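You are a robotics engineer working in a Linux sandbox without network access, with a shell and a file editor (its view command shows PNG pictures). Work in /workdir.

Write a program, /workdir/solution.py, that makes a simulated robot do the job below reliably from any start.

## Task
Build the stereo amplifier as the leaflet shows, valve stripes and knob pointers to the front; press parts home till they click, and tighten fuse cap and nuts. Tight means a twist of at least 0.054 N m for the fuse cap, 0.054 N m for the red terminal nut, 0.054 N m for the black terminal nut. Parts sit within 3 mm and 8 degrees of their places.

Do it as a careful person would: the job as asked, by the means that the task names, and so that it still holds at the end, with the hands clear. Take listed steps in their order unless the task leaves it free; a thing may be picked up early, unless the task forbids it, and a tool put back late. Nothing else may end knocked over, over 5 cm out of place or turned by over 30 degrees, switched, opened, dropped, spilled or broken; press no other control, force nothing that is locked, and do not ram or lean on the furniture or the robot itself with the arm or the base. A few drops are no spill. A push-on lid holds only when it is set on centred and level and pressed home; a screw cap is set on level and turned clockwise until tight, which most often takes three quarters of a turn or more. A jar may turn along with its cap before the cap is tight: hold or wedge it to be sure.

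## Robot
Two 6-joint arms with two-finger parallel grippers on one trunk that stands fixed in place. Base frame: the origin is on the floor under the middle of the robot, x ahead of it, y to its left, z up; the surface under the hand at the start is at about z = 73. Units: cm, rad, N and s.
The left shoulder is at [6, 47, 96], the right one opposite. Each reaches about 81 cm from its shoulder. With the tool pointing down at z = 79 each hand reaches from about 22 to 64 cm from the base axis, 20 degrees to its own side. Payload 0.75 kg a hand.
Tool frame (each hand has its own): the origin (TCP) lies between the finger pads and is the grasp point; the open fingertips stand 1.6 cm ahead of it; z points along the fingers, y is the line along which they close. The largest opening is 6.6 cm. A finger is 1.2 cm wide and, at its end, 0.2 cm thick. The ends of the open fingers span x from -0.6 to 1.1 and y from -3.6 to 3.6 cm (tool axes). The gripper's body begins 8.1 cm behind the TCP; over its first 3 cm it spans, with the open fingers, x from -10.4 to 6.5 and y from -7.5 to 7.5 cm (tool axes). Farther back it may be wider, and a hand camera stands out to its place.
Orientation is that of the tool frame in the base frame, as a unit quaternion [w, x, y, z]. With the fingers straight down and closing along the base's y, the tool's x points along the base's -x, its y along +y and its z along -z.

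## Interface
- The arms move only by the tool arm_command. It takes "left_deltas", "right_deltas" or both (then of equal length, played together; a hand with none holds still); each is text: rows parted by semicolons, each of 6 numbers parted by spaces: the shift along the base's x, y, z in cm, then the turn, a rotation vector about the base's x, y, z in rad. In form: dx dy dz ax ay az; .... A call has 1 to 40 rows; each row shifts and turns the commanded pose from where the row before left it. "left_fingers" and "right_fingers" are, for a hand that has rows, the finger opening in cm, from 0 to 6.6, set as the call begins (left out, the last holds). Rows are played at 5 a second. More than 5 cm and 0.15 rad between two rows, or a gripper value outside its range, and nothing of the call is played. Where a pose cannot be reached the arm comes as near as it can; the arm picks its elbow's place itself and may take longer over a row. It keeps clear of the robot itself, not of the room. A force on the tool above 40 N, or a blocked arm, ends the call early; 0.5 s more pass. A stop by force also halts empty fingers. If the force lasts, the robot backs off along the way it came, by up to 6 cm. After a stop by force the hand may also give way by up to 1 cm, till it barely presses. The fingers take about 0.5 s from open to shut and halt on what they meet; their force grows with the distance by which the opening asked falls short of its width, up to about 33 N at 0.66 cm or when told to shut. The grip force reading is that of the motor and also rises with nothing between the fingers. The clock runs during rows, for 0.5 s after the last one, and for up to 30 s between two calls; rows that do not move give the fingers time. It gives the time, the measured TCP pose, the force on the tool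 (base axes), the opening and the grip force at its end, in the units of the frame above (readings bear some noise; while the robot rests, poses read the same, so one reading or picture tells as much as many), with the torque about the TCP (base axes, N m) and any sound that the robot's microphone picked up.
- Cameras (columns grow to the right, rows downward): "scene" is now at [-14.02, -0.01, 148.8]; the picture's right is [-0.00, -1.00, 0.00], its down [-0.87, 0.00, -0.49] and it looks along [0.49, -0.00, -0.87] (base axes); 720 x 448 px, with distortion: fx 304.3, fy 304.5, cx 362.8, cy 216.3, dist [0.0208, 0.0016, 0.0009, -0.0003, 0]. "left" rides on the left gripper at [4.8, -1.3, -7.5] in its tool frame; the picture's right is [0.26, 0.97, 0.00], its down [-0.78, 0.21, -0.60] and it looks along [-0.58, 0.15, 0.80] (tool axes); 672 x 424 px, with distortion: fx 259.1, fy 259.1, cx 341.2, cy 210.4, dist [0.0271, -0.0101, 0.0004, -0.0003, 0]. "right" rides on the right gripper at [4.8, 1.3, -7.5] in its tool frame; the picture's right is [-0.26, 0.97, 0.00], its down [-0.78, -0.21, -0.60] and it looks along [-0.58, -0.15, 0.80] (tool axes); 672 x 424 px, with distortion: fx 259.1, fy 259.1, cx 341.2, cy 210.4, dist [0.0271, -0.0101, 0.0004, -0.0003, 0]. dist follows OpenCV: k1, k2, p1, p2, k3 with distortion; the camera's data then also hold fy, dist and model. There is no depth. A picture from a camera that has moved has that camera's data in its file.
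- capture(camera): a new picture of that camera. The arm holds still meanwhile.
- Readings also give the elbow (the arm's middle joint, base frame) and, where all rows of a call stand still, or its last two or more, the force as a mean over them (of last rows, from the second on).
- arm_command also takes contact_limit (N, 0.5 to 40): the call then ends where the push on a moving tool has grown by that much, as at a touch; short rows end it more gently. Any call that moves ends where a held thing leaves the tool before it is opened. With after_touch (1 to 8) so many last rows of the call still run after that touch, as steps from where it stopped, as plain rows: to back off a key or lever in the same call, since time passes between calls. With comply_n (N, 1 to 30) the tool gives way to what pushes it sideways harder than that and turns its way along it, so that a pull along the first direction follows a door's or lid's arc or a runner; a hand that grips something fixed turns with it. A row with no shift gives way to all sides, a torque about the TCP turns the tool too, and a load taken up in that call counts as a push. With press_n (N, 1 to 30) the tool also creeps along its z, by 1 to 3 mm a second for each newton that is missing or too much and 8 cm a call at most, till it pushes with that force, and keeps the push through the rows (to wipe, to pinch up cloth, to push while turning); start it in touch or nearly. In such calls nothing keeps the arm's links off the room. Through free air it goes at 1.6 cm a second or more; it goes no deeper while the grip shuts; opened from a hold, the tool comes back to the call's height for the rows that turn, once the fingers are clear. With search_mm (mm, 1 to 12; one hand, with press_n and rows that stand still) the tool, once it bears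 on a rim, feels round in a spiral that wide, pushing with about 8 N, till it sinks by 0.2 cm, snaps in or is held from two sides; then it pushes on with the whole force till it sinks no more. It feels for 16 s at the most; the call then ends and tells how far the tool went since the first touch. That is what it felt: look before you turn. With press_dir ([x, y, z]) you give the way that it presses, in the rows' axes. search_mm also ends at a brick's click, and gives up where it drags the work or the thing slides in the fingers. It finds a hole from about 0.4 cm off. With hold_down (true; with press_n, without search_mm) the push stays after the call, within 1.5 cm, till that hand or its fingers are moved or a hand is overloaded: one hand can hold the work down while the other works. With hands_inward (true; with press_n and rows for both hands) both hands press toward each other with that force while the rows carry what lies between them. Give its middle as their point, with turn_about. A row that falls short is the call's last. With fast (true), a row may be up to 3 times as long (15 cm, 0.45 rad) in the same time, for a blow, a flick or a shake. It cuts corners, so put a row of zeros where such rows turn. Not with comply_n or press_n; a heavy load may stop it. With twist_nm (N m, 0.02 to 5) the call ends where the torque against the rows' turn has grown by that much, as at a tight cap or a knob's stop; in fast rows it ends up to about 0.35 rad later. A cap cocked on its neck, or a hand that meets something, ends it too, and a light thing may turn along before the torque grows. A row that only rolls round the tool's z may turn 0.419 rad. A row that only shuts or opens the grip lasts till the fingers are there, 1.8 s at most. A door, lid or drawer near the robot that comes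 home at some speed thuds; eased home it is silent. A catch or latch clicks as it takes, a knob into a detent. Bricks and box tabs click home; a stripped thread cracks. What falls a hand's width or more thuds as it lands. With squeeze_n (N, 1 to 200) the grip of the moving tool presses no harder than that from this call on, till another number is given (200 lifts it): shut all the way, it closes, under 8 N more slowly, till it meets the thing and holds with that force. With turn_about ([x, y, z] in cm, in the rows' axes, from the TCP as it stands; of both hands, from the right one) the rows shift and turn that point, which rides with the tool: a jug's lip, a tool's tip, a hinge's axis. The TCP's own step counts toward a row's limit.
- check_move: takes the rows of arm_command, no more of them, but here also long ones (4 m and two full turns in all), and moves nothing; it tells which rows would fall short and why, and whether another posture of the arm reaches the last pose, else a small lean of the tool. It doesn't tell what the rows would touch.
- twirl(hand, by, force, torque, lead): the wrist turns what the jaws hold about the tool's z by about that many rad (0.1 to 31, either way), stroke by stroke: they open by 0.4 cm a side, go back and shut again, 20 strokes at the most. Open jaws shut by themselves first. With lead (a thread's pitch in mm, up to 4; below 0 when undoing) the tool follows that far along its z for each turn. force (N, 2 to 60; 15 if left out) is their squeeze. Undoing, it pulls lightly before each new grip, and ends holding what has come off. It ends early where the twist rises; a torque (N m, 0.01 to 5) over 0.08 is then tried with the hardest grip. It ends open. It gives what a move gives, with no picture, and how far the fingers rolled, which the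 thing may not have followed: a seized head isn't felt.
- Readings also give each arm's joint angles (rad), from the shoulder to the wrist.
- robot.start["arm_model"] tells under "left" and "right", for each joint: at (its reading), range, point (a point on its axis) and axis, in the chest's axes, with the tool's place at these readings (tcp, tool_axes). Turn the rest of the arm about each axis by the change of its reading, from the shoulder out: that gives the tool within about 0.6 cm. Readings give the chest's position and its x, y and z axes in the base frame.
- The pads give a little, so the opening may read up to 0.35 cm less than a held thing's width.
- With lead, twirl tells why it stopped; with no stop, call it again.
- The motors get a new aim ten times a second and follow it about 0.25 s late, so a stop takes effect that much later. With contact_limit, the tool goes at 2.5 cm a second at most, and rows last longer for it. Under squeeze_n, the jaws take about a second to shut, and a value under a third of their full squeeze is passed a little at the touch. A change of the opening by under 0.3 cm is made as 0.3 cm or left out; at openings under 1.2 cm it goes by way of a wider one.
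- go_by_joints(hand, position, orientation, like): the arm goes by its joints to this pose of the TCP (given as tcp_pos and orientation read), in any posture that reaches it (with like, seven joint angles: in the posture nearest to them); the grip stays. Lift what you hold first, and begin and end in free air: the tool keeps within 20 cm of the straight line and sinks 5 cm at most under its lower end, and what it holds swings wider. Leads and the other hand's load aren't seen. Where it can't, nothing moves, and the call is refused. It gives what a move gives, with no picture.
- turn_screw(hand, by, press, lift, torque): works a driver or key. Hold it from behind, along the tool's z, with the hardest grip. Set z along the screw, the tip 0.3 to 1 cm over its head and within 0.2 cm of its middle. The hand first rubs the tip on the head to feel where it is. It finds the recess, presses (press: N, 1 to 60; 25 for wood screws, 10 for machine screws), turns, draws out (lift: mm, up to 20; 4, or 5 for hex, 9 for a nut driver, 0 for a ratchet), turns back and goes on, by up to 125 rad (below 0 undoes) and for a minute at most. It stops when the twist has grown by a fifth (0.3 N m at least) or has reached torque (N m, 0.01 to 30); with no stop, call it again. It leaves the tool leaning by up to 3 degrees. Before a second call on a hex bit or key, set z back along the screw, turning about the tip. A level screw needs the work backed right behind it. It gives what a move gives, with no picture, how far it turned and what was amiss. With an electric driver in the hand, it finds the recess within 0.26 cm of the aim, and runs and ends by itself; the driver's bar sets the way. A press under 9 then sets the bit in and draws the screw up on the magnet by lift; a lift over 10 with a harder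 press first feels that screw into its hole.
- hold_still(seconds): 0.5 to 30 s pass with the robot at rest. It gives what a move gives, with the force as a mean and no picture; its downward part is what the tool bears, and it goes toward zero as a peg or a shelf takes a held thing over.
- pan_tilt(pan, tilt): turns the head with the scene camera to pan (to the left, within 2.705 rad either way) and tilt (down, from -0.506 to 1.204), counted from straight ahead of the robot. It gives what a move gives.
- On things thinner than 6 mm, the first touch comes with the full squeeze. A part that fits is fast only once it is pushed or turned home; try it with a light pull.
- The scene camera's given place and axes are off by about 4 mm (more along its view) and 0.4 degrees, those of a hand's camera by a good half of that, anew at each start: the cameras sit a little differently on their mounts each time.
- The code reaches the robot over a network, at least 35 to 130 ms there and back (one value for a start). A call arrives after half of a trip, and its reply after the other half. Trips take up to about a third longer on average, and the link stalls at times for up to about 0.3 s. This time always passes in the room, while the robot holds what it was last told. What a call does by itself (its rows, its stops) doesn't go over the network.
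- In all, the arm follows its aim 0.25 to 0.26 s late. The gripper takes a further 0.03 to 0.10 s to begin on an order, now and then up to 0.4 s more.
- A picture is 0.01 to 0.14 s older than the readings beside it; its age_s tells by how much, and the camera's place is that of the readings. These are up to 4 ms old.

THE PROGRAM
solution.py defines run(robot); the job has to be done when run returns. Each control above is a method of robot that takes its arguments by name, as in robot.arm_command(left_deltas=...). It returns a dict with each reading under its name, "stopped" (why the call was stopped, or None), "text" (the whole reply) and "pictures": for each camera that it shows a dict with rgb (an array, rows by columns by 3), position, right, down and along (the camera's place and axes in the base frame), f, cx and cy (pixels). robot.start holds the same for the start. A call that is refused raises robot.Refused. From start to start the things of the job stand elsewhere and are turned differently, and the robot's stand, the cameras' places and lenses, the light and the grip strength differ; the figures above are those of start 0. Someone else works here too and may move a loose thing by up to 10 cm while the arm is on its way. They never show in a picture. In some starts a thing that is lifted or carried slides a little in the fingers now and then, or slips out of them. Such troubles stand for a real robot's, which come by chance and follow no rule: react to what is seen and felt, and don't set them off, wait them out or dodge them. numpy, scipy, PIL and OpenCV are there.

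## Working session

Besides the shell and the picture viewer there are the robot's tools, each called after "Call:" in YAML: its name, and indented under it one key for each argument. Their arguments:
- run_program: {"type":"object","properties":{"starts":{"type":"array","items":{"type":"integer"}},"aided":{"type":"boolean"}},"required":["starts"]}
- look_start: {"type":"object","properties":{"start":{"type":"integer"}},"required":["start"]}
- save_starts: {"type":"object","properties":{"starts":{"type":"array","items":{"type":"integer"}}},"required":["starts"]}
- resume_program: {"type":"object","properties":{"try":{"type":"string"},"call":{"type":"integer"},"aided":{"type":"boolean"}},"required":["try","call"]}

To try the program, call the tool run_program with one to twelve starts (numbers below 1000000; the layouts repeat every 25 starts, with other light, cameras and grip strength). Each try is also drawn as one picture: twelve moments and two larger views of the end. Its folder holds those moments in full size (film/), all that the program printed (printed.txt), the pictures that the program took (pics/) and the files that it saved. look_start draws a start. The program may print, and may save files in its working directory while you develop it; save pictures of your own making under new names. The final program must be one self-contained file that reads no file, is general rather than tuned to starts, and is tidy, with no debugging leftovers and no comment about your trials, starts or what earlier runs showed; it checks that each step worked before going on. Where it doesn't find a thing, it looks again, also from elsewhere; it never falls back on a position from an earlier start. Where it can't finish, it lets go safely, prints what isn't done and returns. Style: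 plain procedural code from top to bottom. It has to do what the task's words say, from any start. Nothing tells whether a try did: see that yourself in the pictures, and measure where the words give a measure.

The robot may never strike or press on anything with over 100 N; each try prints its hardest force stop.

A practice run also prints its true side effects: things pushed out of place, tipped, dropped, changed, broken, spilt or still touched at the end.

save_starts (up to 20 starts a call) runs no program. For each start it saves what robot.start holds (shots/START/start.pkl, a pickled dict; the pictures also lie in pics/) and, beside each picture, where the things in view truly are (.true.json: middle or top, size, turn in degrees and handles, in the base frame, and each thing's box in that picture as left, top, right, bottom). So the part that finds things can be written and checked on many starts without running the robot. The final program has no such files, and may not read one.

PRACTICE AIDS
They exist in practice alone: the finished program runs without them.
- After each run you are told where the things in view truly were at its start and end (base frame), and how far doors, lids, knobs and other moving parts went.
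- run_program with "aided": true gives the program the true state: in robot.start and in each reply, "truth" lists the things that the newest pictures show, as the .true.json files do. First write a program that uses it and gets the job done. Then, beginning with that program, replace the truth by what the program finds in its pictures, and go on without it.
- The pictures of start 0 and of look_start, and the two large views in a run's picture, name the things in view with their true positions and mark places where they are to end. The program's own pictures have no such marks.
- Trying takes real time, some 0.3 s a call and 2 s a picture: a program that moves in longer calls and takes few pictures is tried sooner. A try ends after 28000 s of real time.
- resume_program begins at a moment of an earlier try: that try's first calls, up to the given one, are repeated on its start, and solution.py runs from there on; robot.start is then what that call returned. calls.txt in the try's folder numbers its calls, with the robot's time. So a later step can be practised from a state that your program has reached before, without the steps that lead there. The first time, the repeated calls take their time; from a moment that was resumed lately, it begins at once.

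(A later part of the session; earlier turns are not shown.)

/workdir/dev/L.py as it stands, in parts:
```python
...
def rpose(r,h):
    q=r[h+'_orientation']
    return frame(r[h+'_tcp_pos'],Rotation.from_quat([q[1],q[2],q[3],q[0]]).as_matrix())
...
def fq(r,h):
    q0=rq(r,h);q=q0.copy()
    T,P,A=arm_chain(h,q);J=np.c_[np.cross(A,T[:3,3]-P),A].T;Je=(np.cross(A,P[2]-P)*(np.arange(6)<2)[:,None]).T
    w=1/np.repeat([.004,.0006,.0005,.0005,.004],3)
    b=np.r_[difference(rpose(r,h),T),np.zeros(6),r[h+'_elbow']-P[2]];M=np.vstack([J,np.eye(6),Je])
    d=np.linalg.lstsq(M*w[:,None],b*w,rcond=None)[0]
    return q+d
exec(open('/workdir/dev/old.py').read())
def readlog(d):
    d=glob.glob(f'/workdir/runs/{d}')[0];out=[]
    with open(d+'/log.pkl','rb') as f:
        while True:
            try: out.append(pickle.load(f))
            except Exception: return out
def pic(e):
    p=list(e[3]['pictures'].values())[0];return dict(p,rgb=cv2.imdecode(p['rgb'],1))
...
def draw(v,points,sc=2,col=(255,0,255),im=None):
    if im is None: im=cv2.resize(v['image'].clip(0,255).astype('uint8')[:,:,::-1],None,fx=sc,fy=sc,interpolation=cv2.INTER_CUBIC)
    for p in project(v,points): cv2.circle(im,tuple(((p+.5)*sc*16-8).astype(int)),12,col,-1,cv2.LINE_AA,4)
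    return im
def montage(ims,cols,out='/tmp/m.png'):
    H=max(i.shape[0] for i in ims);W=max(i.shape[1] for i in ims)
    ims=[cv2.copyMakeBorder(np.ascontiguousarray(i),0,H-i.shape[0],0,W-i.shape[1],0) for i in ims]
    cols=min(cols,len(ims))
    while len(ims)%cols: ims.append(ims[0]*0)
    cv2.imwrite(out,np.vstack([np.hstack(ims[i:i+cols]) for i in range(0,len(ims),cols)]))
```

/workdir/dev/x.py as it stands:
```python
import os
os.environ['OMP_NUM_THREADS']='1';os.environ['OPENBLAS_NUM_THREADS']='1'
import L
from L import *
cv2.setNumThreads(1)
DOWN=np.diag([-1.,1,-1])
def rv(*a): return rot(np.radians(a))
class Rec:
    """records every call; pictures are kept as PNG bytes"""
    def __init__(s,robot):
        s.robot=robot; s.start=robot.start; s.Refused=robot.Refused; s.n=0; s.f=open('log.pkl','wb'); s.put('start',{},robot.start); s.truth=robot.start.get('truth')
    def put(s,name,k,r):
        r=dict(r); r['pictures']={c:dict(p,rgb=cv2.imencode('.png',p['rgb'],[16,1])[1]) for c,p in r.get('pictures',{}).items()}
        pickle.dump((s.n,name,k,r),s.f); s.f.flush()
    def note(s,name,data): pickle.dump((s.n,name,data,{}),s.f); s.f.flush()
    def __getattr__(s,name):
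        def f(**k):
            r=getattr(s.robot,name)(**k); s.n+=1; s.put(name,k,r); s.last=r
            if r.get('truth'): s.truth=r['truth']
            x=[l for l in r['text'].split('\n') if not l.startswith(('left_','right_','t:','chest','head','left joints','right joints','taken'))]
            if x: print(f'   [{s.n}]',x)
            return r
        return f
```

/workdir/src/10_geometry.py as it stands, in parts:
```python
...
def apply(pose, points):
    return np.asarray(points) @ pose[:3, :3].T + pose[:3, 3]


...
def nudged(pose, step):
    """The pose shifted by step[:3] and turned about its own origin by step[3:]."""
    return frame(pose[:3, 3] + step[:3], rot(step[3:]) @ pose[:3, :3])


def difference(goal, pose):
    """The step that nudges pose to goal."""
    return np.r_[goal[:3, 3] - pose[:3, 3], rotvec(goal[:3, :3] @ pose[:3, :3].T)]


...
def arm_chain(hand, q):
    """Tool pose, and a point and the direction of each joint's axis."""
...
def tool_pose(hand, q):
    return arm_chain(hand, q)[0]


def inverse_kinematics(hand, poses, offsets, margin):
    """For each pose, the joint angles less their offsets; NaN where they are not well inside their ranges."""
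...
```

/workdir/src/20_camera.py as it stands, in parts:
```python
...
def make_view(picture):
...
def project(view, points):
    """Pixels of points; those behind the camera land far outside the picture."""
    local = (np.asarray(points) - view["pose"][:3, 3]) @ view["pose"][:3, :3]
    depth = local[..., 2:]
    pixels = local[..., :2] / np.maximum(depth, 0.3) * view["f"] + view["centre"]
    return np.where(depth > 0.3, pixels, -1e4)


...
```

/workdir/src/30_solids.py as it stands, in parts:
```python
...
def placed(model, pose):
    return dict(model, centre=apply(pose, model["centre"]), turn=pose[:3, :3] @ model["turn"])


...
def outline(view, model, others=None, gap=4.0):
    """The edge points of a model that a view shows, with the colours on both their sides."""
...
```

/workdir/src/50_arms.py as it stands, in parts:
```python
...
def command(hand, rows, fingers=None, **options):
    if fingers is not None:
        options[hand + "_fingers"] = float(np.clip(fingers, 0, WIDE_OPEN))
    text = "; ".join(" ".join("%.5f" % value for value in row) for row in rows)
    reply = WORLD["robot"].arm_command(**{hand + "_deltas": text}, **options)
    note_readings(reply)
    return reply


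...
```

```bash
cd /workdir && cut -c1-190 runs/009_start5/out.txt | head -105
```

```text
pick cartridge fuse right -25 [-0.06 -0.01 -0.01] [-0.004 -0.019  0.004] 0.5 32.9
  51 over [ 0.7  1.4 21.8] [-1.9 -0.6  0.1] [2.3, 4.9, 1.4] [-0.15, 0.1, 0.0] 0.5
  view 52 right 0.63 cartridge fuse [-6.3  0.1  3.6] -135.0 5 [81.2, 84.4]
  view 53 left 0.52 cartridge fuse [-6.3  0.1  3.6] -135.0 5 [81.2, 84.4]
  54 down [ 0.8  1.6 19.9] [-1.7 -0.6  0. ] [2.3, 5.1, 3.4] [-0.2, 0.14, -0.03] 0.5
  55 down [ 1.6  3.2 19.4] [-1.2 -0.9  0. ] [3.2, 7.4, 6.8] [-0.21, 0.1, -0.01] 0.5
  view 56 left 0.53 cartridge fuse [-6.3  0.2  3.4] -136.0 7 [80.9, 84.2]
  jump [-1.323 -2.598 -1.317]
  view 60 left 0.53 cartridge fuse [-6.5  0.   1.6] -97.0 0 [79.2, 82.4]
pick pointer knob left 15 [-0.06  0.02 -0.02] [-0.004 -0.024 -0.008] 2.81 33.0
  81 over [-0.1 -0.4 18.2] [ 2.3  0.3 -0.9] [-8.8, 11.1, -0.1] [-0.17, -0.13, 0.05] 2.81
  view 82 left 0.58 pointer knob [-6.  -9.8  3. ] -91.0 2 [81.1, 83.3]
  view 83 right 0.58 pointer knob [-6.  -9.8  3. ] -91.0 2 [81.1, 83.3]
  84 down [-0.6  0.1 14.6] [ 2.6  0.3 -1. ] [-7.1, 10.5, 1.6] [0.02, 0.01, -0.05] 2.81
  85 down [-0.2 -0.2 12.6] [ 2.5  0.5 -0.8] [-4.4, 7.5, 1.2] [0.16, 0.08, -0.07] 2.81
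  86 down [-0.2 -1.  10.7] [ 2.4  0.4 -0.7] [-3.9, 4.1, 2.9] [0.21, 0.17, -0.05] 2.81
  87 down [-0.2 -1.   7.6] [ 2.4  0.5 -0.8] [-1.2, 3.4, 6.6] [0.24, 0.19, -0.05] 2.81
  88 down [ 0.1 -0.8  4.9] [ 2.4  0.4 -0.9] [-2.1, 3.4, 6.8] [0.28, 0.28, -0.09] 2.81
  89 down [ 0.1 -0.8  2.6] [ 2.3  0.4 -1.1] [-1.9, 4.1, 10.9] [0.29, 0.25, -0.14] 2.81
  90 down [ 0.2 -1.   2. ] [ 2.2  0.4 -1.2] [-1.4, 7.5, 15.2] [0.27, 0.34, -0.14] 2.81
  91 down [ 0.1 -1.3  1.9] [ 2.   0.4 -1.4] [-3.9, 10.6, 19.7] [0.36, 0.44, -0.26] 2.81
  92 down [-0.1 -1.5  1.1] [ 1.8  0.3 -1.6] [-2.3, 11.4, 25.2] [0.39, 0.49, -0.32] 2.81
   [93] ['heard: snap']
  93 down [-0.2 -1.5  0.1] [ 1.7  0.3 -1.7] [-4.8, 15.0, 27.1] [0.46, 0.54, -0.37] 2.81
  94 down [-0.5 -1.8 -0.5] [ 1.5  0.2 -2.1] [-6.9, 17.1, 29.3] [0.46, 0.52, -0.4] 2.81
  view 95 right 0.40 pointer knob [-6.  -9.8  1.4] -88.0 0 [79.5, 81.6]
  jump [0.077 0.302 0.237]
  view 104 right 0.65 pointer knob [-5.9 -9.8  1.4] -88.0 0 [79.5, 81.6]
pick pointer knob left 15 [-0.05  0.03 -0.03] [-0.001 -0.037  0.001] 2.84 32.7
  119 over [ 0.1 -0.  18.4] [ 0.2 -0.1 -0.5] [2.5, -2.0, 3.2] [0.15, 0.17, 0.0] 2.84
  view 120 left 0.57 pointer knob [-6.   9.8  3.1] -90.0 0 [81.2, 83.4]
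  view 121 right 0.62 pointer knob [-6.   9.8  3.1] -90.0 0 [81.2, 83.4]
  122 down [-0.3  0.1 14.4] [ 0.3 -0.  -0.6] [2.4, -1.9, 3.2] [0.12, 0.12, -0.02] 2.84
  123 down [-0.1  0.  10.5] [ 0.2  0.1 -0.4] [2.5, -1.2, 2.9] [0.19, 0.15, -0.02] 2.84
  124 down [-0.3 -0.2  7. ] [ 0.2  0.2 -0.5] [2.3, -1.9, 3.3] [0.17, 0.13, -0.06] 2.84
  125 down [-0.2 -0.2  2.8] [ 0.3  0.  -0.7] [1.7, -0.2, 2.6] [0.15, 0.17, -0.09] 2.84
  126 down [-0.  -0.3  2. ] [ 0.3 -0.  -0.7] [2.6, -0.1, 11.8] [0.26, 0.23, 0.01] 2.84
  127 down [ 0.5 -0.3  1.7] [ 0.2 -0.2 -0.8] [0.2, 1.5, 19.0] [0.37, 0.34, -0.02] 2.84
  128 down [ 0.5 -0.3  1.6] [ 0.2 -0.2 -0.8] [-1.7, 3.7, 24.8] [0.43, 0.4, 0.03] 2.84
  129 down [ 0.9 -0.9  0.9] [ 0.  -0.3 -0.8] [-2.9, 5.7, 27.4] [0.43, 0.39, -0.09] 2.84
   [130] ['heard: snap']
  130 down [ 1.1 -1.6 -2.5] [-0.1 -0.4 -0.8] [-3.7, 4.7, 27.3] [0.5, 0.31, -0.11] 2.84
  131 down [ 2.  -2.9 -8. ] [-0.5 -0.6 -0.8] [-0.3, 2.4, 25.9] [0.46, 0.35, -0.08] 2.84
  132 down [ 2.2 -3.  -8.9] [-0.5 -0.6 -0.7] [-5.0, 5.9, 29.7] [0.54, 0.27, -0.02] 2.84
  view 133 right 0.51 pointer knob [-5.9  9.7  1.4] -89.0 0 [79.5, 81.6]
  jump [-3.302  0.83   0.328]
  view 141 right 0.60 pointer knob [-5.9  9.7  1.4] -89.0 0 [79.5, 81.6]
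pick smoothing capacitor left 15 [-0.04 -0.01  0.03] [-0.007 -0.024 -0.004] 2.84 33.2
  158 over [ 0.3  0.4 15.7] [ 2.1  0.6 -0.2] [-9.6, 5.5, -0.8] [-0.03, -0.12, 0.06] 2.84
  view 159 left 0.64 smoothing capacitor [7.1 6.9 4.3] 3.0 1 [80.6, 86.5]
  view 160 right 0.60 smoothing capacitor [7.1 6.9 4.3] 3.0 1 [80.6, 86.5]
  161 down [ 0.4  0.5 13.1] [ 2.2  0.8 -0.2] [-9.6, 4.6, 0.2] [0.05, 0.06, -0.01] 2.84
  162 down [ 1.6 -0.1 11.9] [ 2.1  0.6 -0.1] [-2.2, 1.7, 4.8] [0.22, 0.32, -0.1] 2.84
  163 down [ 1.8 -0.2 11.8] [ 2.   0.5 -0.2] [-7.6, 4.8, 9.0] [0.23, 0.35, -0.08] 2.84
  164 down [ 2.  -0.4 11.7] [ 1.9  0.5 -0.4] [-7.3, 5.3, 14.8] [0.34, 0.58, -0.13] 2.84
  165 down [ 2.3 -0.6 11.3] [ 1.7  0.6 -0.4] [-7.1, 6.6, 18.9] [0.39, 0.67, -0.2] 2.84
  166 down [ 2.  -2.5 10.8] [ 1.3  0.4 -0.3] [-6.5, 6.4, 24.0] [0.34, 0.75, -0.23] 2.84
  167 down [ 1.6 -2.8  9.3] [ 1.1  0.3 -0.5] [-8.5, 6.0, 25.6] [0.3, 0.84, -0.26] 2.84
  168 down [ 1.9 -3.1  8.8] [ 1.   0.3 -0.4] [-12.0, 9.2, 28.8] [0.4, 0.92, -0.28] 2.84
  view 169 right 0.58 smoothing capacitor [7.2 6.7 4. ] 3.0 4 [80.2, 86.2]
  jump [-0.511  2.959 -9.745]
  view 176 right 0.59 smoothing capacitor [7.1 6.9 3. ] 3.0 0 [79.3, 85.1]
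pick small driver valve right -35 [ 0.01  0.   -0.02] [ 0.007 -0.038 -0.009] 1.91 32.4
  200 over [-0.6  0.4 11.1] [ 0.9 -0.8 -0.1] [-1.7, -1.3, -2.4] [0.02, -0.09, -0.03] 1.91
  view 201 right 0.50 small driver valve [-2.7  5.3  4.3] -90.0 4 [80.6, 86.3]
  view 202 left 0.56 small driver valve [-2.7  5.3  4.3] -90.0 4 [80.6, 86.3]
  203 down [-0.3  1.2 11.7] [ 1.1 -0.9 -0. ] [1.5, 4.6, -0.2] [-0.18, 0.07, 0.0] 1.91
  204 down [ 0.9  2.8 12.8] [ 1.6 -1.1 -0. ] [3.4, 9.7, -0.4] [-0.17, 0.08, 0.07] 1.91
  205 down [ 1.3  3.6 11.7] [ 1.9 -1.1 -0.2] [3.9, 8.1, 0.8] [-0.19, 0.03, 0.07] 1.91
  206 down [ 1.9  4.  10.8] [ 2.1 -1.3 -0.1] [3.5, 7.7, 1.0] [-0.18, 0.04, 0.06] 1.91
  207 down [ 1.9  4.6 10. ] [ 2.4 -1.4 -0.2] [4.1, 7.3, 1.6] [-0.21, 0.09, 0.05] 1.91
  208 down [ 2.9  5.8 11.1] [ 2.7 -1.7 -0.1] [2.5, 3.8, 2.4] [-0.15, 0.06, 0.03] 1.91
  209 down [3.4 6.3 9.5] [ 2.9 -1.7 -0.3] [1.3, 2.2, 3.9] [-0.16, 0.03, 0.05] 1.91
  210 down [3.5 6.6 7.1] [ 3.  -1.8 -0.3] [0.7, 2.7, 3.9] [-0.23, 0.04, 0.09] 1.91
  211 down [3.9 7.7 6.6] [ 3.4 -1.9 -0.4] [2.7, 5.5, 10.0] [-0.42, 0.11, -0.02] 1.91
  212 down [4.5 8.6 6.8] [ 3.7 -2.1 -0.4] [2.9, 2.9, 10.5] [-0.4, 0.13, 0.05] 1.91
  213 down [4.7 9.6 6.9] [ 4.  -2.2 -0.3] [3.0, 4.1, 11.2] [-0.4, 0.09, 0.04] 1.91
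  214 down [ 5.9 11.3  6.6] [ 4.7 -2.5 -0.4] [4.5, 8.3, 13.9] [-0.32, 0.12, 0.05] 1.91
  215 down [ 6.  11.5  6.6] [ 4.7 -2.6 -0.3] [-3.5, -6.6, 12.7] [-0.28, 0.13, 0.02] 1.91
  216 down [ 6.5 12.9  6.4] [ 5.1 -2.6 -0.5] [-5.8, -11.3, 15.1] [-0.29, 0.15, 0.06] 1.91
  217 down [ 7.  13.9  6.6] [ 5.4 -2.8 -0.5] [-4.7, -8.7, 15.7] [-0.34, 0.18, 0.04] 1.91
  218 down [ 8.3 15.5  6.3] [ 5.9 -3.  -0.6] [-0.3, -1.3, 17.4] [-0.31, 0.13, 0.06] 1.91
  view 219 left 0.52 small driver valve [-2.   6.5  3.8] -90.0 2 [80.2, 85.8]
  jump [-4.185 -6.793 -0.43 ]
  view 230 left 0.53 pointer knob [-5.9  9.7  1.4] -89.0 0 [79.5, 81.6]
pick output valve left -15 [ 0.   -0.   -0.02] [ 0.007 -0.034 -0.008] 2.84 32.8
  250 over [ 1.8 -1.8 19.8] [ 1.3  0.5 -0.1] [6.4, -9.0, 10.9] [0.31, 0.16, -0.06] 2.81
  view 251 left 0.56 output valve [  0.2 -10.9   6.2] -90.0 4 [80.6, 90.2]
  view 252 right 0.35 output valve [  0.2 -10.9   6.2] -90.0 4 [80.6, 90.2]
  253 down [ 2.3 -2.7 19.5] [ 1.   0.2 -0.1] [7.2, -9.1, 12.3] [0.31, 0.14, -0.07] 2.81
  254 down [ 2.5 -3.6 19.1] [ 0.7  0.2 -0. ] [4.6, -5.7, 12.6] [0.36, 0.23, -0.05] 2.81
  255 down [ 3.6 -5.  19.1] [ 0.1 -0.1  0. ] [4.9, -8.1, 16.3] [0.34, 0.19, -0.07] 2.81
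  256 down [ 4.4 -6.1 19.1] [-0.2 -0.5 -0. ] [5.9, -7.4, 17.7] [0.33, 0.19, -0.03] 2.81
  257 down [ 5.1 -7.7 18.9] [-0.5 -0.6 -0.1] [5.8, -6.7, 18.7] [0.33, 0.15, 0.0] 2.81
  258 down [ 5.9 -8.7 18.6] [-0.9 -0.8  0. ] [4.6, -5.8, 18.1] [0.36, 0.15, -0.03] 2.81
  259 down [  7.1 -10.7  18.2] [-1.4 -1.1 -0. ] [5.8, -7.1, 22.0] [0.31, 0.16, 0.01] 2.81
  260 down [  8.1 -12.2  18. ] [-1.8 -1.4 -0.1] [7.1, -10.7, 23.2] [0.29, 0.17, -0.07] 2.81
  261 down [  9.4 -14.3  17.6] [-2.3 -1.7 -0. ] [7.0, -9.7, 24.7] [0.3, 0.17, -0.03] 2.81
  262 down [ 10.2 -15.7  16.8] [-2.6 -1.9  0. ] [9.5, -12.5, 26.7] [0.27, 0.14, -0.03] 2.81
  263 down [ 10.8 -16.8  16.5] [-2.9 -2.   0. ] [7.3, -8.8, 26.6] [0.3, 0.15, -0.04] 2.81
  264 down [ 11.3 -17.5  12.8] [-3.1 -2.2 -0.3] [8.5, -11.8, 28.0] [0.27, 0.05, -0.02] 2.81
  265 down [ 12.4 -18.9  12.4] [-3.4 -2.4 -0.2] [8.1, -10.5, 27.5] [0.31, 0.06, -0.06] 2.81
  266 down [ 12.9 -19.7  12.1] [-3.7 -2.6 -0.2] [6.4, -6.8, 28.1] [0.34, 0.09, -0.06] 2.81
  view 267 right 0.36 output valve [  0.7 -11.6   5.9] -92.0 18 [80.0, 90.2]
  jump [ -7.775  10.844 -15.598]
```

```bash
cd /workdir && cut -c1-260 runs/009_start18/out.txt | grep -v "^  view .* left" | head -64
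```

```text
pick cartridge fuse right -25 [-0.   -0.02 -0.01] [ 0.005 -0.026  0.009] 0.47 32.3
  46 over [ 0.1  0.2 20.5] [-2.5 -0.5 -0.4] [1.6, 1.9, 3.4] [-0.16, 0.08, -0.01] 0.47
  view 47 right 0.64 cartridge fuse [-6.4  0.2  3.9] -150.0 3 [81.5, 84.7]
  49 press4 [ 1.5  1.6 15.3] [-2.1 -0.8 -0.4] [1.4, 3.0, 6.0] [0.0, 0.04, 0.01] 0.47
  jump [-0.468  0.127 -0.164]
pick pointer knob left 15 [-0.01  0.05 -0.07] [-0.007 -0.021 -0.002] 2.8 31.7
  70 over [-0.3  0.2 18.5] [ 2.4  0.5 -0.3] [1.7, -4.8, -0.8] [-0.09, -0.12, 0.06] 2.8
  view 72 right 0.62 pointer knob [-6.  -9.8  3.1] -90.0 3 [81.1, 83.4]
  73 press4 [ 1.9 -1.6 14.1] [1.4 0.2 0. ] [0.1, -1.9, 6.7] [-0.22, -0.18, 0.06] 2.8
  74 press10 [ 2.2 -2.  14.1] [ 1.2  0.1 -0.1] [3.0, -2.9, 12.9] [0.15, 0.1, -0.1] 2.8
  75 press18 [ 3.1 -3.9 13.9] [ 0.5 -0.1  0.1] [1.7, -0.1, 20.3] [0.37, 0.32, -0.17] 2.8
  76 press28 [ 2.2 -8.3 10.6] [-0.7 -0.4 -0.1] [-5.6, 7.8, 28.9] [0.47, 0.41, -0.16] 2.77
  view 77 right 0.49 pointer knob [ -5.8 -10.5   2.6] -83.0 15 [80.3, 83.4]
   [78] ['stops so far: 1, the hardest at 55 N', 'stopped in row 1 (left hand): the force on the tool passed its limit at 55 N (the readings are from after the stop); the commanded pose is now the measured one']
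  jump [ -0.599   2.612 -18.873]
   [79] ['stops so far: 1, the hardest at 55 N']
  view 80 right 0.67 pointer knob [ -6.  -11.5   1.4] -104.0 89 [79.2, 82.1]
   [81] ['stops so far: 1, the hardest at 55 N']
   [82] ['stops so far: 1, the hardest at 55 N']
   [83] ['stops so far: 1, the hardest at 55 N']
   [84] ['stops so far: 1, the hardest at 55 N']
   [85] ['stops so far: 1, the hardest at 55 N']
   [86] ['stops so far: 1, the hardest at 55 N']
   [87] ['stops so far: 1, the hardest at 55 N']
pick pointer knob left 15 [-0.01 -0.04 -0.06] [ 0.001 -0.03   0.001] 2.85 32.0
   [88] ['stops so far: 1, the hardest at 55 N']
   [89] ['stops so far: 1, the hardest at 55 N']
   [90] ['stops so far: 1, the hardest at 55 N']
   [91] ['stops so far: 1, the hardest at 55 N']
   [92] ['stops so far: 1, the hardest at 55 N']
  92 over [ 0.4 -0.3 18.4] [ 0.4  0.4 -0.5] [3.3, -1.9, 1.8] [0.2, 0.14, -0.04] 2.85
  view 94 right 0.65 pointer knob [-5.9  9.7  3.1] -90.0 1 [81.2, 83.4]
   [95] ['stops so far: 1, the hardest at 55 N']
  95 press4 [ 0.2 -0.2  2.7] [ 0.3  0.2 -0.7] [1.7, 0.7, 4.3] [0.19, 0.2, 0.02] 2.85
   [96] ['stops so far: 1, the hardest at 55 N']
  96 press10 [ 0.4 -0.1  2.3] [ 0.3  0.1 -0.8] [2.8, -1.4, 14.0] [0.08, -0.05, -0.02] 2.85
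   [97] ['stops so far: 1, the hardest at 55 N']
  97 press18 [ 0.6 -0.2  2.2] [ 0.3  0.  -0.8] [1.0, 0.3, 22.0] [0.36, 0.31, 0.02] 2.85
   [98] ['heard: snap', 'stops so far: 1, the hardest at 55 N']
  98 press28 [ 1.5 -1.4 -2.1] [-0.5 -0.3 -0.7] [-6.1, 5.3, 29.4] [0.52, 0.34, -0.11] 2.85
  view 99 right 0.65 pointer knob [-6.   9.8  1.4] -91.0 0 [79.5, 81.6]
   [100] ['stops so far: 1, the hardest at 55 N']
  jump [-0.197 -0.002 -6.386]
   [101] ['stops so far: 1, the hardest at 55 N']
  view 102 right 0.63 pointer knob [-6.   9.8  1.4] -91.0 0 [79.5, 81.6]
   [103] ['stops so far: 1, the hardest at 55 N']
   [104] ['stops so far: 1, the hardest at 55 N']
   [105] ['stops so far: 1, the hardest at 55 N']
   [106] ['stops so far: 1, the hardest at 55 N']
   [107] ['stops so far: 1, the hardest at 55 N']
   [108] ['stops so far: 1, the hardest at 55 N']
   [109] ['stops so far: 1, the hardest at 55 N']
pick smoothing capacitor left 15 [0.03 0.01 0.03] [ 0.004 -0.016 -0.005] 2.85 32.5
   [110] ['stops so far: 1, the hardest at 55 N']
   [111] ['stops so far: 1, the hardest at 55 N']
   [112] ['stops so far: 1, the hardest at 55 N']
   [113] ['stops so far: 1, the hardest at 55 N']
   [114] ['stops so far: 1, the hardest at 55 N']
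   [115] ['stops so far: 1, the hardest at 55 N']
   [116] ['stops so far: 1, the hardest at 55 N']
   [117] ['stops so far: 1, the hardest at 55 N']
   [118] ['stops so far: 1, the hardest at 55 N']
   [119] ['stops so far: 1, the hardest at 55 N']
   [120] ['stops so far: 1, the hardest at 55 N']
```

```bash
cd /workdir && cat > /tmp/a.py <<'E'
import sys; sys.path.insert(0,'/workdir/dev')
from L import *
log=readlog(sys.argv[1]);ims=[];want=list(map(int,sys.argv[2:]))
for a,e in zip(log,log[1:]):
    if e[1]=='view' and (e[0] in want or not want):
        v=make_view(pic(a));v['pose']=e[2]['pose'];k=KINDS[e[2]['name']]
        c=apply(e[2]['part'],Z*k['top']*.35);u=project(v,c);r=int(259*(k['top']*.55+1.5)/np.linalg.norm(c-v['pose'][:3,3]))
        sc=350/(2*r);im=draw(v,outline(v,placed(k['model'],e[2]['part']))['point'],sc)
        im=cv2.getRectSubPix(im,(350,350),tuple(u*sc))[::-1,::-1].copy();cv2.putText(im,str(e[0]),(2,12),0,.4,(0,255,255));ims.append(im)
montage(ims,4)
E
python3 /tmp/a.py 009_start5 52 53 82 83 159 160 201 202 251 252 219 267
```

```text
(no output)
```

View /tmp/m.png

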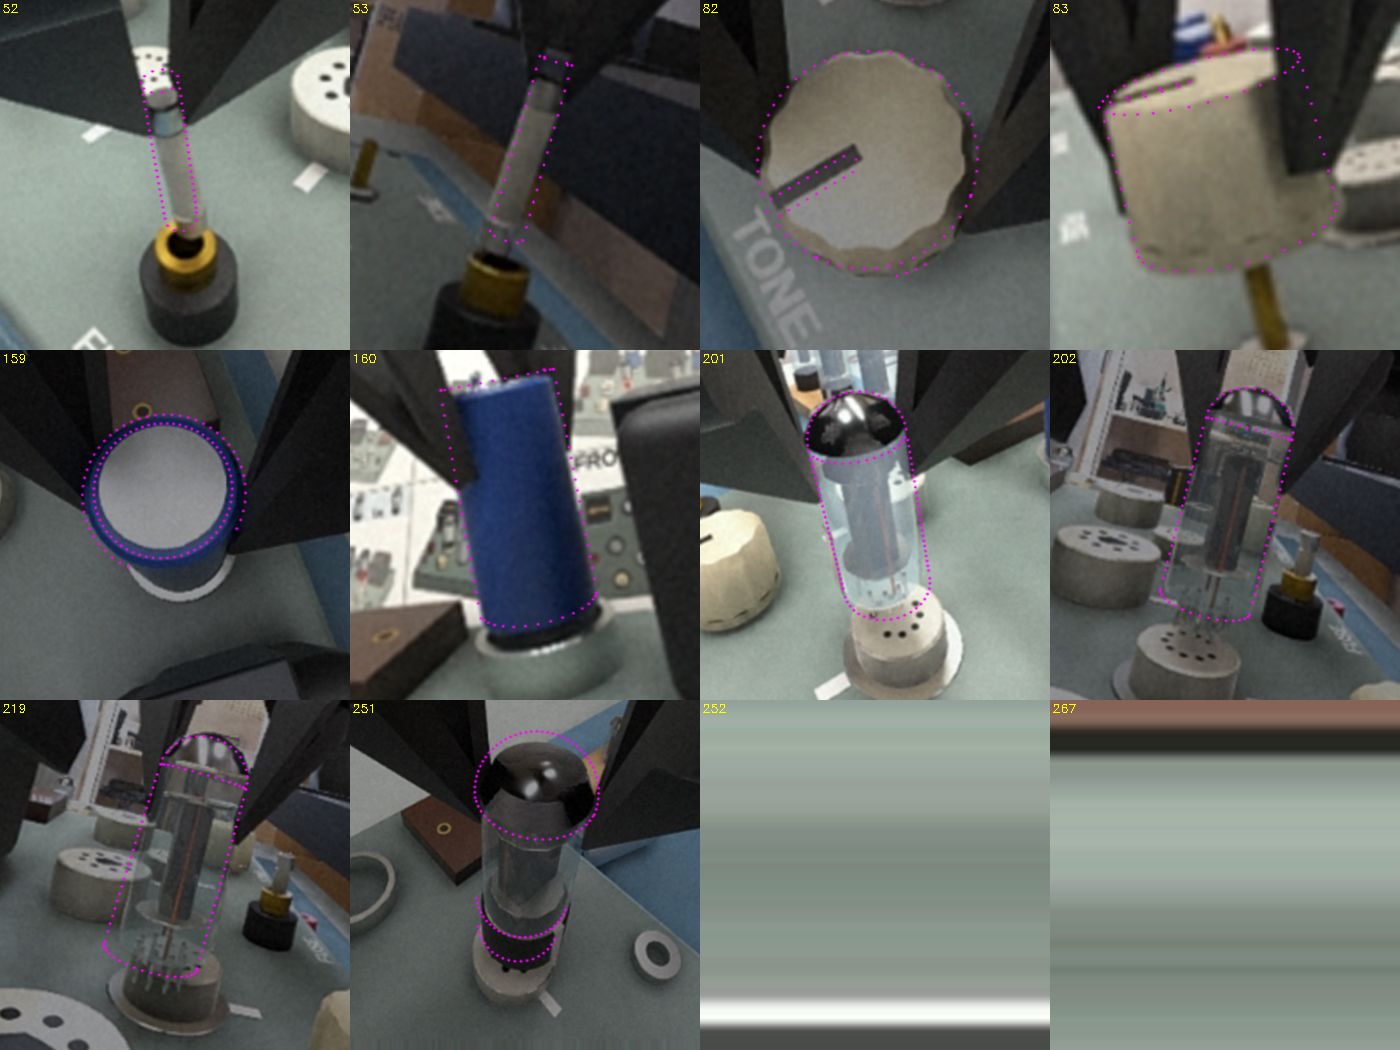

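```bash
cd /workdir && sed -i "s/'right joints','taken'/'right joints','taken','stops so far'/" dev/x.py && cat > /tmp/b.py <<'E'
import sys; sys.path.insert(0,'/workdir/dev')
from L import *
log=readlog(sys.argv[1]);h=sys.argv[2];a,b=map(int,sys.argv[3:5])
T=rpose(log[0][3],h);qp=fq(log[0][3],h)
for e in log[1:]:
    if e[1]=='arm_command' and h+'_deltas' in e[2]:
        rows=e[2][h+'_deltas'].split(';')
        for r in rows: T=nudged(T,np.array(r.split(),float))
        q=fq(e[3],h);A=inverse_kinematics(h,T,0,-1)
        if a<=e[0]<=b: print('%3d %2d'%(e[0],len(rows)),' '.join('%5.0f'%x for x in (q-qp)*1e3),'|',' '.join('%4.0f'%x for x in (A-q)*1e3),'|',' '.join('%4.0f'%x for x in difference(T,tool_pose(h,q))*np.repeat([10,1e3],3)),'|',' '.join('%3.0f'%x for x in e[3][h+'_force']))
        qp=q
E
python3 /tmp/b.py 009_start5 right 0 212
```

```text
  2  4   -28  -440   507     5   -85   -27 |    1  -25   24    0  -10    1 |   -5   -2   -2    5   -9   -0 |   5   2   3
 20 13   598  1246 -1250    -3    35  -101 |   -3   14  -44   -2   22   -7 |    4    2    5    6   -6    4 |  -9 -13  -2
 22  9   -22  -127   310   123  -435  -879 |    3  -37   -5  -15   -5   12 |    3    2   23   32  -35   -6 |   7  13   0
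 24  9    49   -13    -0  -124   261  -782 |    9  -48    8  -20  -23    6 |    1    4   23   45  -48    6 |  -1  -2  -5
 26 13    -8  -293   594  -253  -818  1557 |   -1  -27   -5  -10    2   10 |    3    1   16   25  -20   -6 |   4   8  -1
 28 21  -313   -68  -115   202   716  1976 |  -10  -33   -3   16  -17   -7 |    4    2   15   47  -30   -6 |   0  -0  -5
 30 13  -124   -64   179   178   -18 -1574 |   -4  -17   -6    6    3   -4 |    2    1    8   16  -14   -1 |   7   6   0
 32 17   247   -89   150  -137  -180 -1631 |    8  -24   10  -19  -24    4 |    2    2    6   17  -37   13 |   6   6   0
 34 16  -389  -583   122   -14   453  1463 |  -15  -15   17    5   -3   -8 |   -3   -4   -2    4    2   -7 |   5   3   2
 35 19  -152  1022  -297   553  -651 -2435 |    6    4  -11   -4  -24    8 |    7    3   -0   -3  -27   -7 |  -6  -2   2
 36  3    12    19   -26    -2     0    14 |    7    6  -14   -4  -23   10 |    7    4   -0   -2  -26   -8 |  -7  -3   3
 37  3    -0    19    -0     9   -18   -17 |    3    4   -7   -4  -23    7 |    6    1   -1   -4  -23   -9 |  -2  -1   3
 38  2    -3     4     4     5   -15   -14 |    3    5    2   -2  -23    6 |    2    0   -4   -6  -13  -10 |   3   1   3
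 39  2    -0     2     0     2    -0    -1 |    4    3    6   -2  -27    5 |    2    0   -3   -6  -14   -9 |   2   1   3
 40  5    -3    -0     1     7    -0    -3 |    7    3    5   -9  -27    8 |    1    0   -4  -12  -16   -4 |   2   1   3
 41  6     0   -81    -9   -39    84    62 |    7  -32  -12   -7  -19   12 |   10    4   17    7  -56   -8 |  -1   0  -4
 42 15   853   224  -604  -609  -106  1986 |    9   34  -72  -13   27   16 |    2   11    4    9  -11   -5 |  -5 -11   1
 44  3    13    34   -47    -4     7    14 |    7   25  -60  -15   31   16 |    1    8    5    2  -10   -7 |  -5 -13  -0
 45  2    -1     3    -0     1   -10    -1 |    2   23  -44  -13   23   11 |    3    4    0   -4   -8   -7 |  -0  -0   3
 46  2     0    -0    26    -1   -26     0 |    1   18  -40  -15   24   14 |    3    3    1   -4   -8  -10 |   1   2   4
 47  2    -1     0    -0    -1     7     0 |    1   10  -37  -12   22   12 |    3    4    6    3   -9   -9 |  -4 -10   0
 48  2     1    10   -12    -2     1     1 |    1   15  -42  -10   23   11 |    3    4    4    2   -7   -9 |  -6 -13  -1
 49  3     0     0   -19     1    24    -0 |    2    8  -40   -9   23   10 |    3    5    8    7   -9   -7 |  -4 -11  -2
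 50  2     0     0     0     0     0     0 |    2    5  -27  -10   13   11 |    2    4    6    7   -9   -7 |  -1  -1   1
 51  2    -0    -0    10     0   -12     1 |    4    2  -23  -13   15   14 |    1    3    6    5   -9   -7 |   2   5   1
 54  3     0    -0     8    -1   -12     2 |    4    7  -27  -13   18   14 |    1    3    4    1   -8   -7 |   2   5   3
 55  3    -0     0     4    -2   -14     1 |    4   11  -26  -12   22   15 |    0    2    1   -8   -4   -8 |   3   7   7
 57  3     1    -0     0     1     5     0 |    3    6  -31  -13   26   13 |    1    3    5   -3   -7   -8 |   1   2   1
 58  4     1    -0     0    -5    10     3 |    3    7  -31   -8   16   10 |    2    5    6    8   -7   -6 |  -1  -4   0
 59  9     1   -26   -83    10   133   -11 |    3  -31  -39   -7   18    6 |    3    7   33   47  -24   -4 |  -0  -0  -5
 62 16  -718 -1252  1001    79   616   413 |   -2  -12   11    3    1    3 |   -3   -1   -1    3    2   -5 |   5   4   4
 63  3   -42    17    70    22   -46   -48 |    3   15    8    4   -5    6 |   -0    2   -6   -4   18   -4 |  -0   0   4
 74 28   325   883    56  1800  -825 -2929 |   10    6    6   27  -19  -27 |   -1    0   -5  -11  -11   -9 |   0   0   3
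105 28  -295  -886   -91 -1818   855  2943 |   -0  -11   -2   -5   -3    5 |    0   -1    3    2  -17   -5 |  -0   1  -4
116 28  1098  1360  -854 -1268  -712  1234 |   -1    4  -14   10    4   -8 |    1    2    1    3    3   -5 |  -1   0   2
151  6  -256   -44    46   -66  -219   -49 |    2  -32  -27   27    9  -32 |    1    6   29   36  -11   -3 |   2  12  -4
177 21  -838 -1336   773  1348   958 -1143 |    1   -5   10    0   -0    2 |   -2   -1   -2   -1    4   -1 |   5   4   3
178  3   -24    34    64     3   -57   -43 |   -4   12   12    3   -7   -3 |    0   -0   -6   -4   16   -1 |  -0   1   2
180 19    91  1062  -391   814  -805 -2181 |    5    3  -12   -5  -19    3 |    6    3    1   -0  -24   -5 |  -6  -5   2
181  3    -5    23   -26    -1     3    -3 |    2    7  -17   -8  -15    5 |    7    2    1   -1  -22   -5 |  -8  -4   2
182  3     3    19   -10     0    -7     1 |    7    9  -16    2  -21   -4 |    6    5   -0    4  -25   -3 |  -7  -5   3
183  2     2    13    -2    12    -8   -13 |    6    8  -14   -0  -21   -2 |    5    4   -0    1  -24   -3 |  -6  -4   3
184  2     0     0    -2    -3    -0     5 |    4   -0  -14   -6  -13    2 |    6    3    3    2  -24   -1 |  -5  -4   2
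185  2     0     0    -1    -6     6     5 |    1   -9  -13   -7  -12    4 |    7    2    7    5  -29   -4 |  -3  -2  -1
186  2    -0    -0     0    -1     3    -0 |   -1   -9  -14   -7  -12    3 |    8    2    8    5  -31   -6 |  -4  -2  -1
187  2    -1    -0     0    -1    -1     1 |   -2   -6  -14   -5  -11   -0 |    8    2    7    6  -30   -4 |  -5  -2   0
188  5    -0    -0    -6    -4     7     4 |   -1   -6   -9   -1  -19   -4 |    8    1    5    6  -31   -8 |  -3  -1   0
189  7    -6   -74   -18   -61    70    85 |    5  -33   -9  -14  -17   13 |    8    4   19   11  -50   -7 |   6   3  -4
190 17   578   409  -866  -580    40  1255 |    2  -10  -29  -19   10   12 |    3    4   17   19  -23   -4 |   8  15   5
191  5     0   -42   -11    11     6    -1 |    1  -30  -35  -14   12   12 |    4    5   33   42  -29   -6 |   5  11  -2
193  4    -0    -0    63    10   -62   -13 |    2  -40  -16  -14    3   10 |    3    5   33   42  -31   -4 |  10  17  -1
194  3    -1    -0    17     8   -24   -13 |   -1  -38   -6  -14   -1   11 |    4    3   29   35  -27   -7 |   8  16  -2
195  2    -0    -0    24     2   -21    -1 |    4  -40   -5  -16   -2   13 |    2    5   30   37  -29   -3 |   8  13  -2
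196  2     1     0     6     1    -7    -1 |    5  -36  -13  -18    2   15 |    1    6   30   36  -29   -3 |   8  15  -2
197  2     0     0     0    -0     7     2 |    6  -39  -26  -22   10   18 |    2    7   36   42  -34   -3 |   0  -0  -3
198  2    -0    -0     0    -0     0     0 |    6  -31  -34  -22   10   18 |    2    8   34   42  -34   -3 |   3   3  -3
199  2     2    -0    -9    -3    -1     1 |    4  -22  -34  -19   11   17 |    3    7   28   35  -27   -4 |  -2  -7  -4
200  2    -0    -0    -0     1     0    -3 |    0  -24  -32  -16   11   14 |    5    5   28   35  -26   -6 |  -2  -1  -2
203  3    -0    -0     0     2    -4    -3 |    0  -20  -26  -16    5   14 |    5    5   24   31  -24   -7 |   2   5  -0
204  3    -1     1    -2     5    -8    -5 |    1  -18  -18  -19    4   17 |    4    4   19   22  -22   -7 |   3  10  -0
205  3     0    -0     6     2   -13    -0 |    1  -13  -19  -19    7   14 |    3    3   16   16  -20   -5 |   4   8   1
206  3    -0    -0     5     1    -8    -5 |    1   -9  -18  -19    6   16 |    3    3   13   13  -16   -7 |   4   8   1
207  3     0     0     4     2    -9    -2 |    1   -5  -18  -19    5   16 |    3    2    9    9  -15   -6 |   4   7   2
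208  3    -0    -0    -0     1    -7    -2 |    1    0  -13  -19    3   16 |    2    1    4    3  -11   -6 |   2   4   2
209  3     0     1     5     1   -11    -1 |    1    4  -14  -18    5   14 |    2    1    2   -1   -9   -4 |   1   2   4
210  3     0     3     2     1    -7    -1 |    1    6  -12  -17    3   12 |    2    1    0   -2   -9   -4 |   1   3   4
211  3    -0     0     5     5   -12    -3 |    1   11  -14  -20    7   13 |    1    0   -3  -10   -7   -3 |   3   6  10
212  3    -0    -0     2     2    -8    -4 |    1   16  -13  -20    6   14 |    1   -1   -7  -15   -4   -4 |   3   3  10
```

```bash
cd /workdir && cat > dev/plant.py <<'E'
from L import *
from scipy.optimize import least_squares
def gravity(h,q):
    T,P,A=arm_chain(h,q);z=T[:3,2];up=P[2]-P[0];fo=P[3]-P[2]
    M=[(.8,P[0]+.65*up,1),(.79,P[2]+.36*fo,2),(.32,P[2]+.79*fo,2),(1.12,P[3]+8.6*z,4)]
    return np.array([sum(m*np.cross(c-P[j],-Z)@A[j]*.0981 for m,c,k in M if k>=j) for j in range(6)])
def data(run,h):
    log=readlog(run);T=rpose(log[0][3],h);Ts=[T];idx=[];Q=[];ok=[];ns=[]
    for e in log[1:]:
        if e[1]=='arm_command' and h+'_deltas' in e[2]:
            if e[3]['stopped'] or 'press_n' in e[2] or 'out of reach' in e[3]['text']: break
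            for r in e[2][h+'_deltas'].split(';'): r=np.array(r.split(),float);T=nudged(T,r);Ts.append(T)
            idx.append(len(Ts)-1);Q.append(fq(e[3],h));ok.append(np.abs(r).max()<.15 and abs(e[3][h+'_force'][2])<6);ns.append(e[0])
    return np.array(Ts),np.array(idx),np.array(Q),np.array(ok),ns
def sim(h,Ts,G,p):
    T=Ts.copy();T[:,:3,3]+=p[:3];T[:,:3,:3]=T[:,:3,:3]@rot(p[3:6]*1e-2)
    A=inverse_kinematics(h,T,0,-1)+G*np.r_[0,p[6:10],0]*1e-3
    W=(p[10:16]+np.abs(G)*np.r_[0,p[16:20],0])*1e-3
    q=A[0];out=[]
    for a,w in zip(A,W): q=np.minimum(np.maximum(q,a-w),a+w);out.append(q)
    return np.array(out)
if __name__=='__main__':
  for run in sys.argv[1:]:
    for h in SIDE:
        Ts,idx,Q,ok,ns=data(run,h)
        if ok.sum()<20: continue
        G=np.array([gravity(h,q) for q in inverse_kinematics(h,Ts,0,-1)])
        p0=np.r_[np.zeros(10),3,10,5,2,3,2,1,1,1,1]
        r=least_squares(lambda p:np.r_[((sim(h,Ts,G,p)[idx]-Q)[ok]*1e3).ravel(),(p-p0)*.3],p0,loss='soft_l1',f_scale=3,diff_step=None,max_nfev=25)
        p=r.x;e=(sim(h,Ts,G,p)[idx]-Q)[ok]*1e3
        print(run,h,ok.sum(),'off',p[:6].round(2),'sag',p[6:10].round(1),'w0',p[10:16].round(1),'k',p[16:].round(1),'\n   rms',e.std(0).round(1),'G',np.percentile(G[:,1:5],[10,90],axis=0).T.round(1).tolist())
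E
cd dev; python3 plant.py 009_start5 009_start12 007_start4 007_start12 008_start0
```

```text
009_start5 left 122 off [-0.06  0.09  0.92  1.92 -1.04  0.21] sag [ 2.3  1.5  2.2 11.8] w0 [ 2.7  7.3 11.5  0.7  2.6  3.2] k [ 1.2 -0.7  6.2  5. ] 
   rms [3.6 8.9 6.1 2.9 4.  4.7] G [[4.6, 11.4], [3.4, 4.9], [-0.3, 0.0], [-0.3, 0.2]]
009_start5 right 70 off [-0.03 -0.    0.49 -0.72 -1.32  0.02] sag [ 2.   2.3 13.4 -0.5] w0 [2.  4.9 4.5 2.3 2.3 2.4] k [ 1.7  0.9 -3.2  2.5] 
   rms [2.5 9.2 9.3 3.  4.6 5.1] G [[4.1, 12.9], [4.0, 5.3], [-0.3, 0.5], [-0.1, 0.6]]
009_start12 left 53 off [-0.    0.04  1.13  2.03 -1.29 -0.07] sag [ 2.5  0.5 11.7  6.6] w0 [ 2.5 12.8  6.8  2.3  5.2  5.8] k [ 0.8 -0.   2.1  2.7] 
   rms [ 3.1 13.4  6.   4.6  6.5  3.8] G [[6.0, 13.0], [3.4, 5.2], [-0.4, 0.1], [-0.2, 0.6]]
009_start12 right 55 off [ 0.13  0.01  0.57 -0.59 -1.34 -0.07] sag [ 1.8  2.6  4.8 -1.8] w0 [ 2.6 10.2  2.4  2.4  4.3  2.5] k [ 0.8  2.   4.8 -1. ] 
   rms [1.4 8.9 9.2 2.3 4.4 2.7] G [[4.8, 12.9], [4.5, 5.3], [-0.4, 0.0], [-0.1, 0.5]]
007_start4 left 23 off [ 0.   -0.08  1.25  2.26 -1.41  0.13] sag [2.5 1.7 3.7 2.7] w0 [2.3 6.2 9.  3.6 5.6 6.1] k [1.6 0.2 0.3 3.6] 
   rms [4.2 4.3 7.2 4.3 3.5 6.5] G [[7.7, 11.5], [4.4, 4.9], [-0.2, 0.1], [-0.1, 0.5]]
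007_start12 left 21 off [ 0.01  0.01  1.09  2.02 -1.17 -0.07] sag [ 2.8 -0.1  4.1 10.3] w0 [ 2.7 10.7  1.9  1.2  3.   2.3] k [ 1.1  1.   7.3 -3. ] 
   rms [2.4 2.4 5.  3.1 3.4 5.2] G [[8.2, 11.6], [4.6, 5.1], [-0.3, 0.1], [-0.1, 0.4]]
007_start12 right 24 off [-0.1  -0.03  0.57 -0.76 -1.64  0.03] sag [2.6 0.9 2.  6.9] w0 [3.2 8.9 3.3 1.9 3.  3.6] k [ 1.1  1.  14.5  0.2] 
   rms [1.3 2.  4.3 2.7 4.3 3.2] G [[6.5, 11.7], [4.6, 5.1], [-0.3, 0.0], [-0.0, 0.5]]
008_start0 left 208 off [ 0.29 -0.39  1.41  2.87 -4.08 -0.06] sag [  3.9  -0.5   7.2 107.8] w0 [   1.4   11.9 -112.8    3.1   -0.1    3.2] k [ 0.7 26.4 -8.3 10.3] 
   rms [1.8 1.8 3.9 2.6 2.8 3.8] G [[8.7, 9.1], [4.4, 4.7], [0.1, 0.1], [0.2, 0.3]]
```

```bash
cd /workdir && for s in 5 12 18 9; do echo == $s; grep -v "^   \[[0-9]*\] \['stops so far: [0-9], the hardest at [0-9]* N'\]" runs/009_start$s/out.txt | grep -E -B2 -A1 "heard" | cut -c1-120 | grep -v "^--" | tail -n +$([ $s = 5 ] && echo 9 || echo 1) | grep -v view; grep -h ^pick runs/009_start$s/out.txt | awk '{printf "%s %s %s; ",$3,$(NF-1),$NF}'; echo; done
```

```text
== 5
fuse 0.5 32.9; knob 2.81 33.0; knob 2.84 32.7; capacitor 2.84 33.2; driver 1.91 32.4; valve 2.84 32.8; valve 3.67 33.7; valve 2.74 33.0; 
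== 12
fuse 0.48 32.9; knob 2.81 32.5; knob 2.88 33.0; capacitor 0.0 25.8; driver 1.93 32.8; valve 2.75 32.9; valve 3.74 32.6; valve 2.81 33.1; 
== 18
  96 press10 [ 0.4 -0.1  2.3] [ 0.3  0.1 -0.8] [2.8, -1.4, 14.0] [0.08, -0.05, -0.02] 2.85
  97 press18 [ 0.6 -0.2  2.2] [ 0.3  0.  -0.8] [1.0, 0.3, 22.0] [0.36, 0.31, 0.02] 2.85
   [98] ['heard: snap', 'stops so far: 1, the hardest at 55 N']
  98 press28 [ 1.5 -1.4 -2.1] [-0.5 -0.3 -0.7] [-6.1, 5.3, 29.4] [0.52, 0.34, -0.11] 2.85
fuse 0.47 32.3; knob 2.8 31.7; knob 2.85 32.0; capacitor 2.85 32.5; driver 1.93 31.9; valve 2.85 32.2; valve 3.65 32.2; valve 2.75 31.9; 
== 9
fuse 0.49 32.9; knob 2.83 32.7; knob 2.89 33.4; capacitor 2.86 32.8; driver 1.92 33.4; valve 0.0 23.9; valve 3.7 32.5; valve 2.73 32.6; 
```

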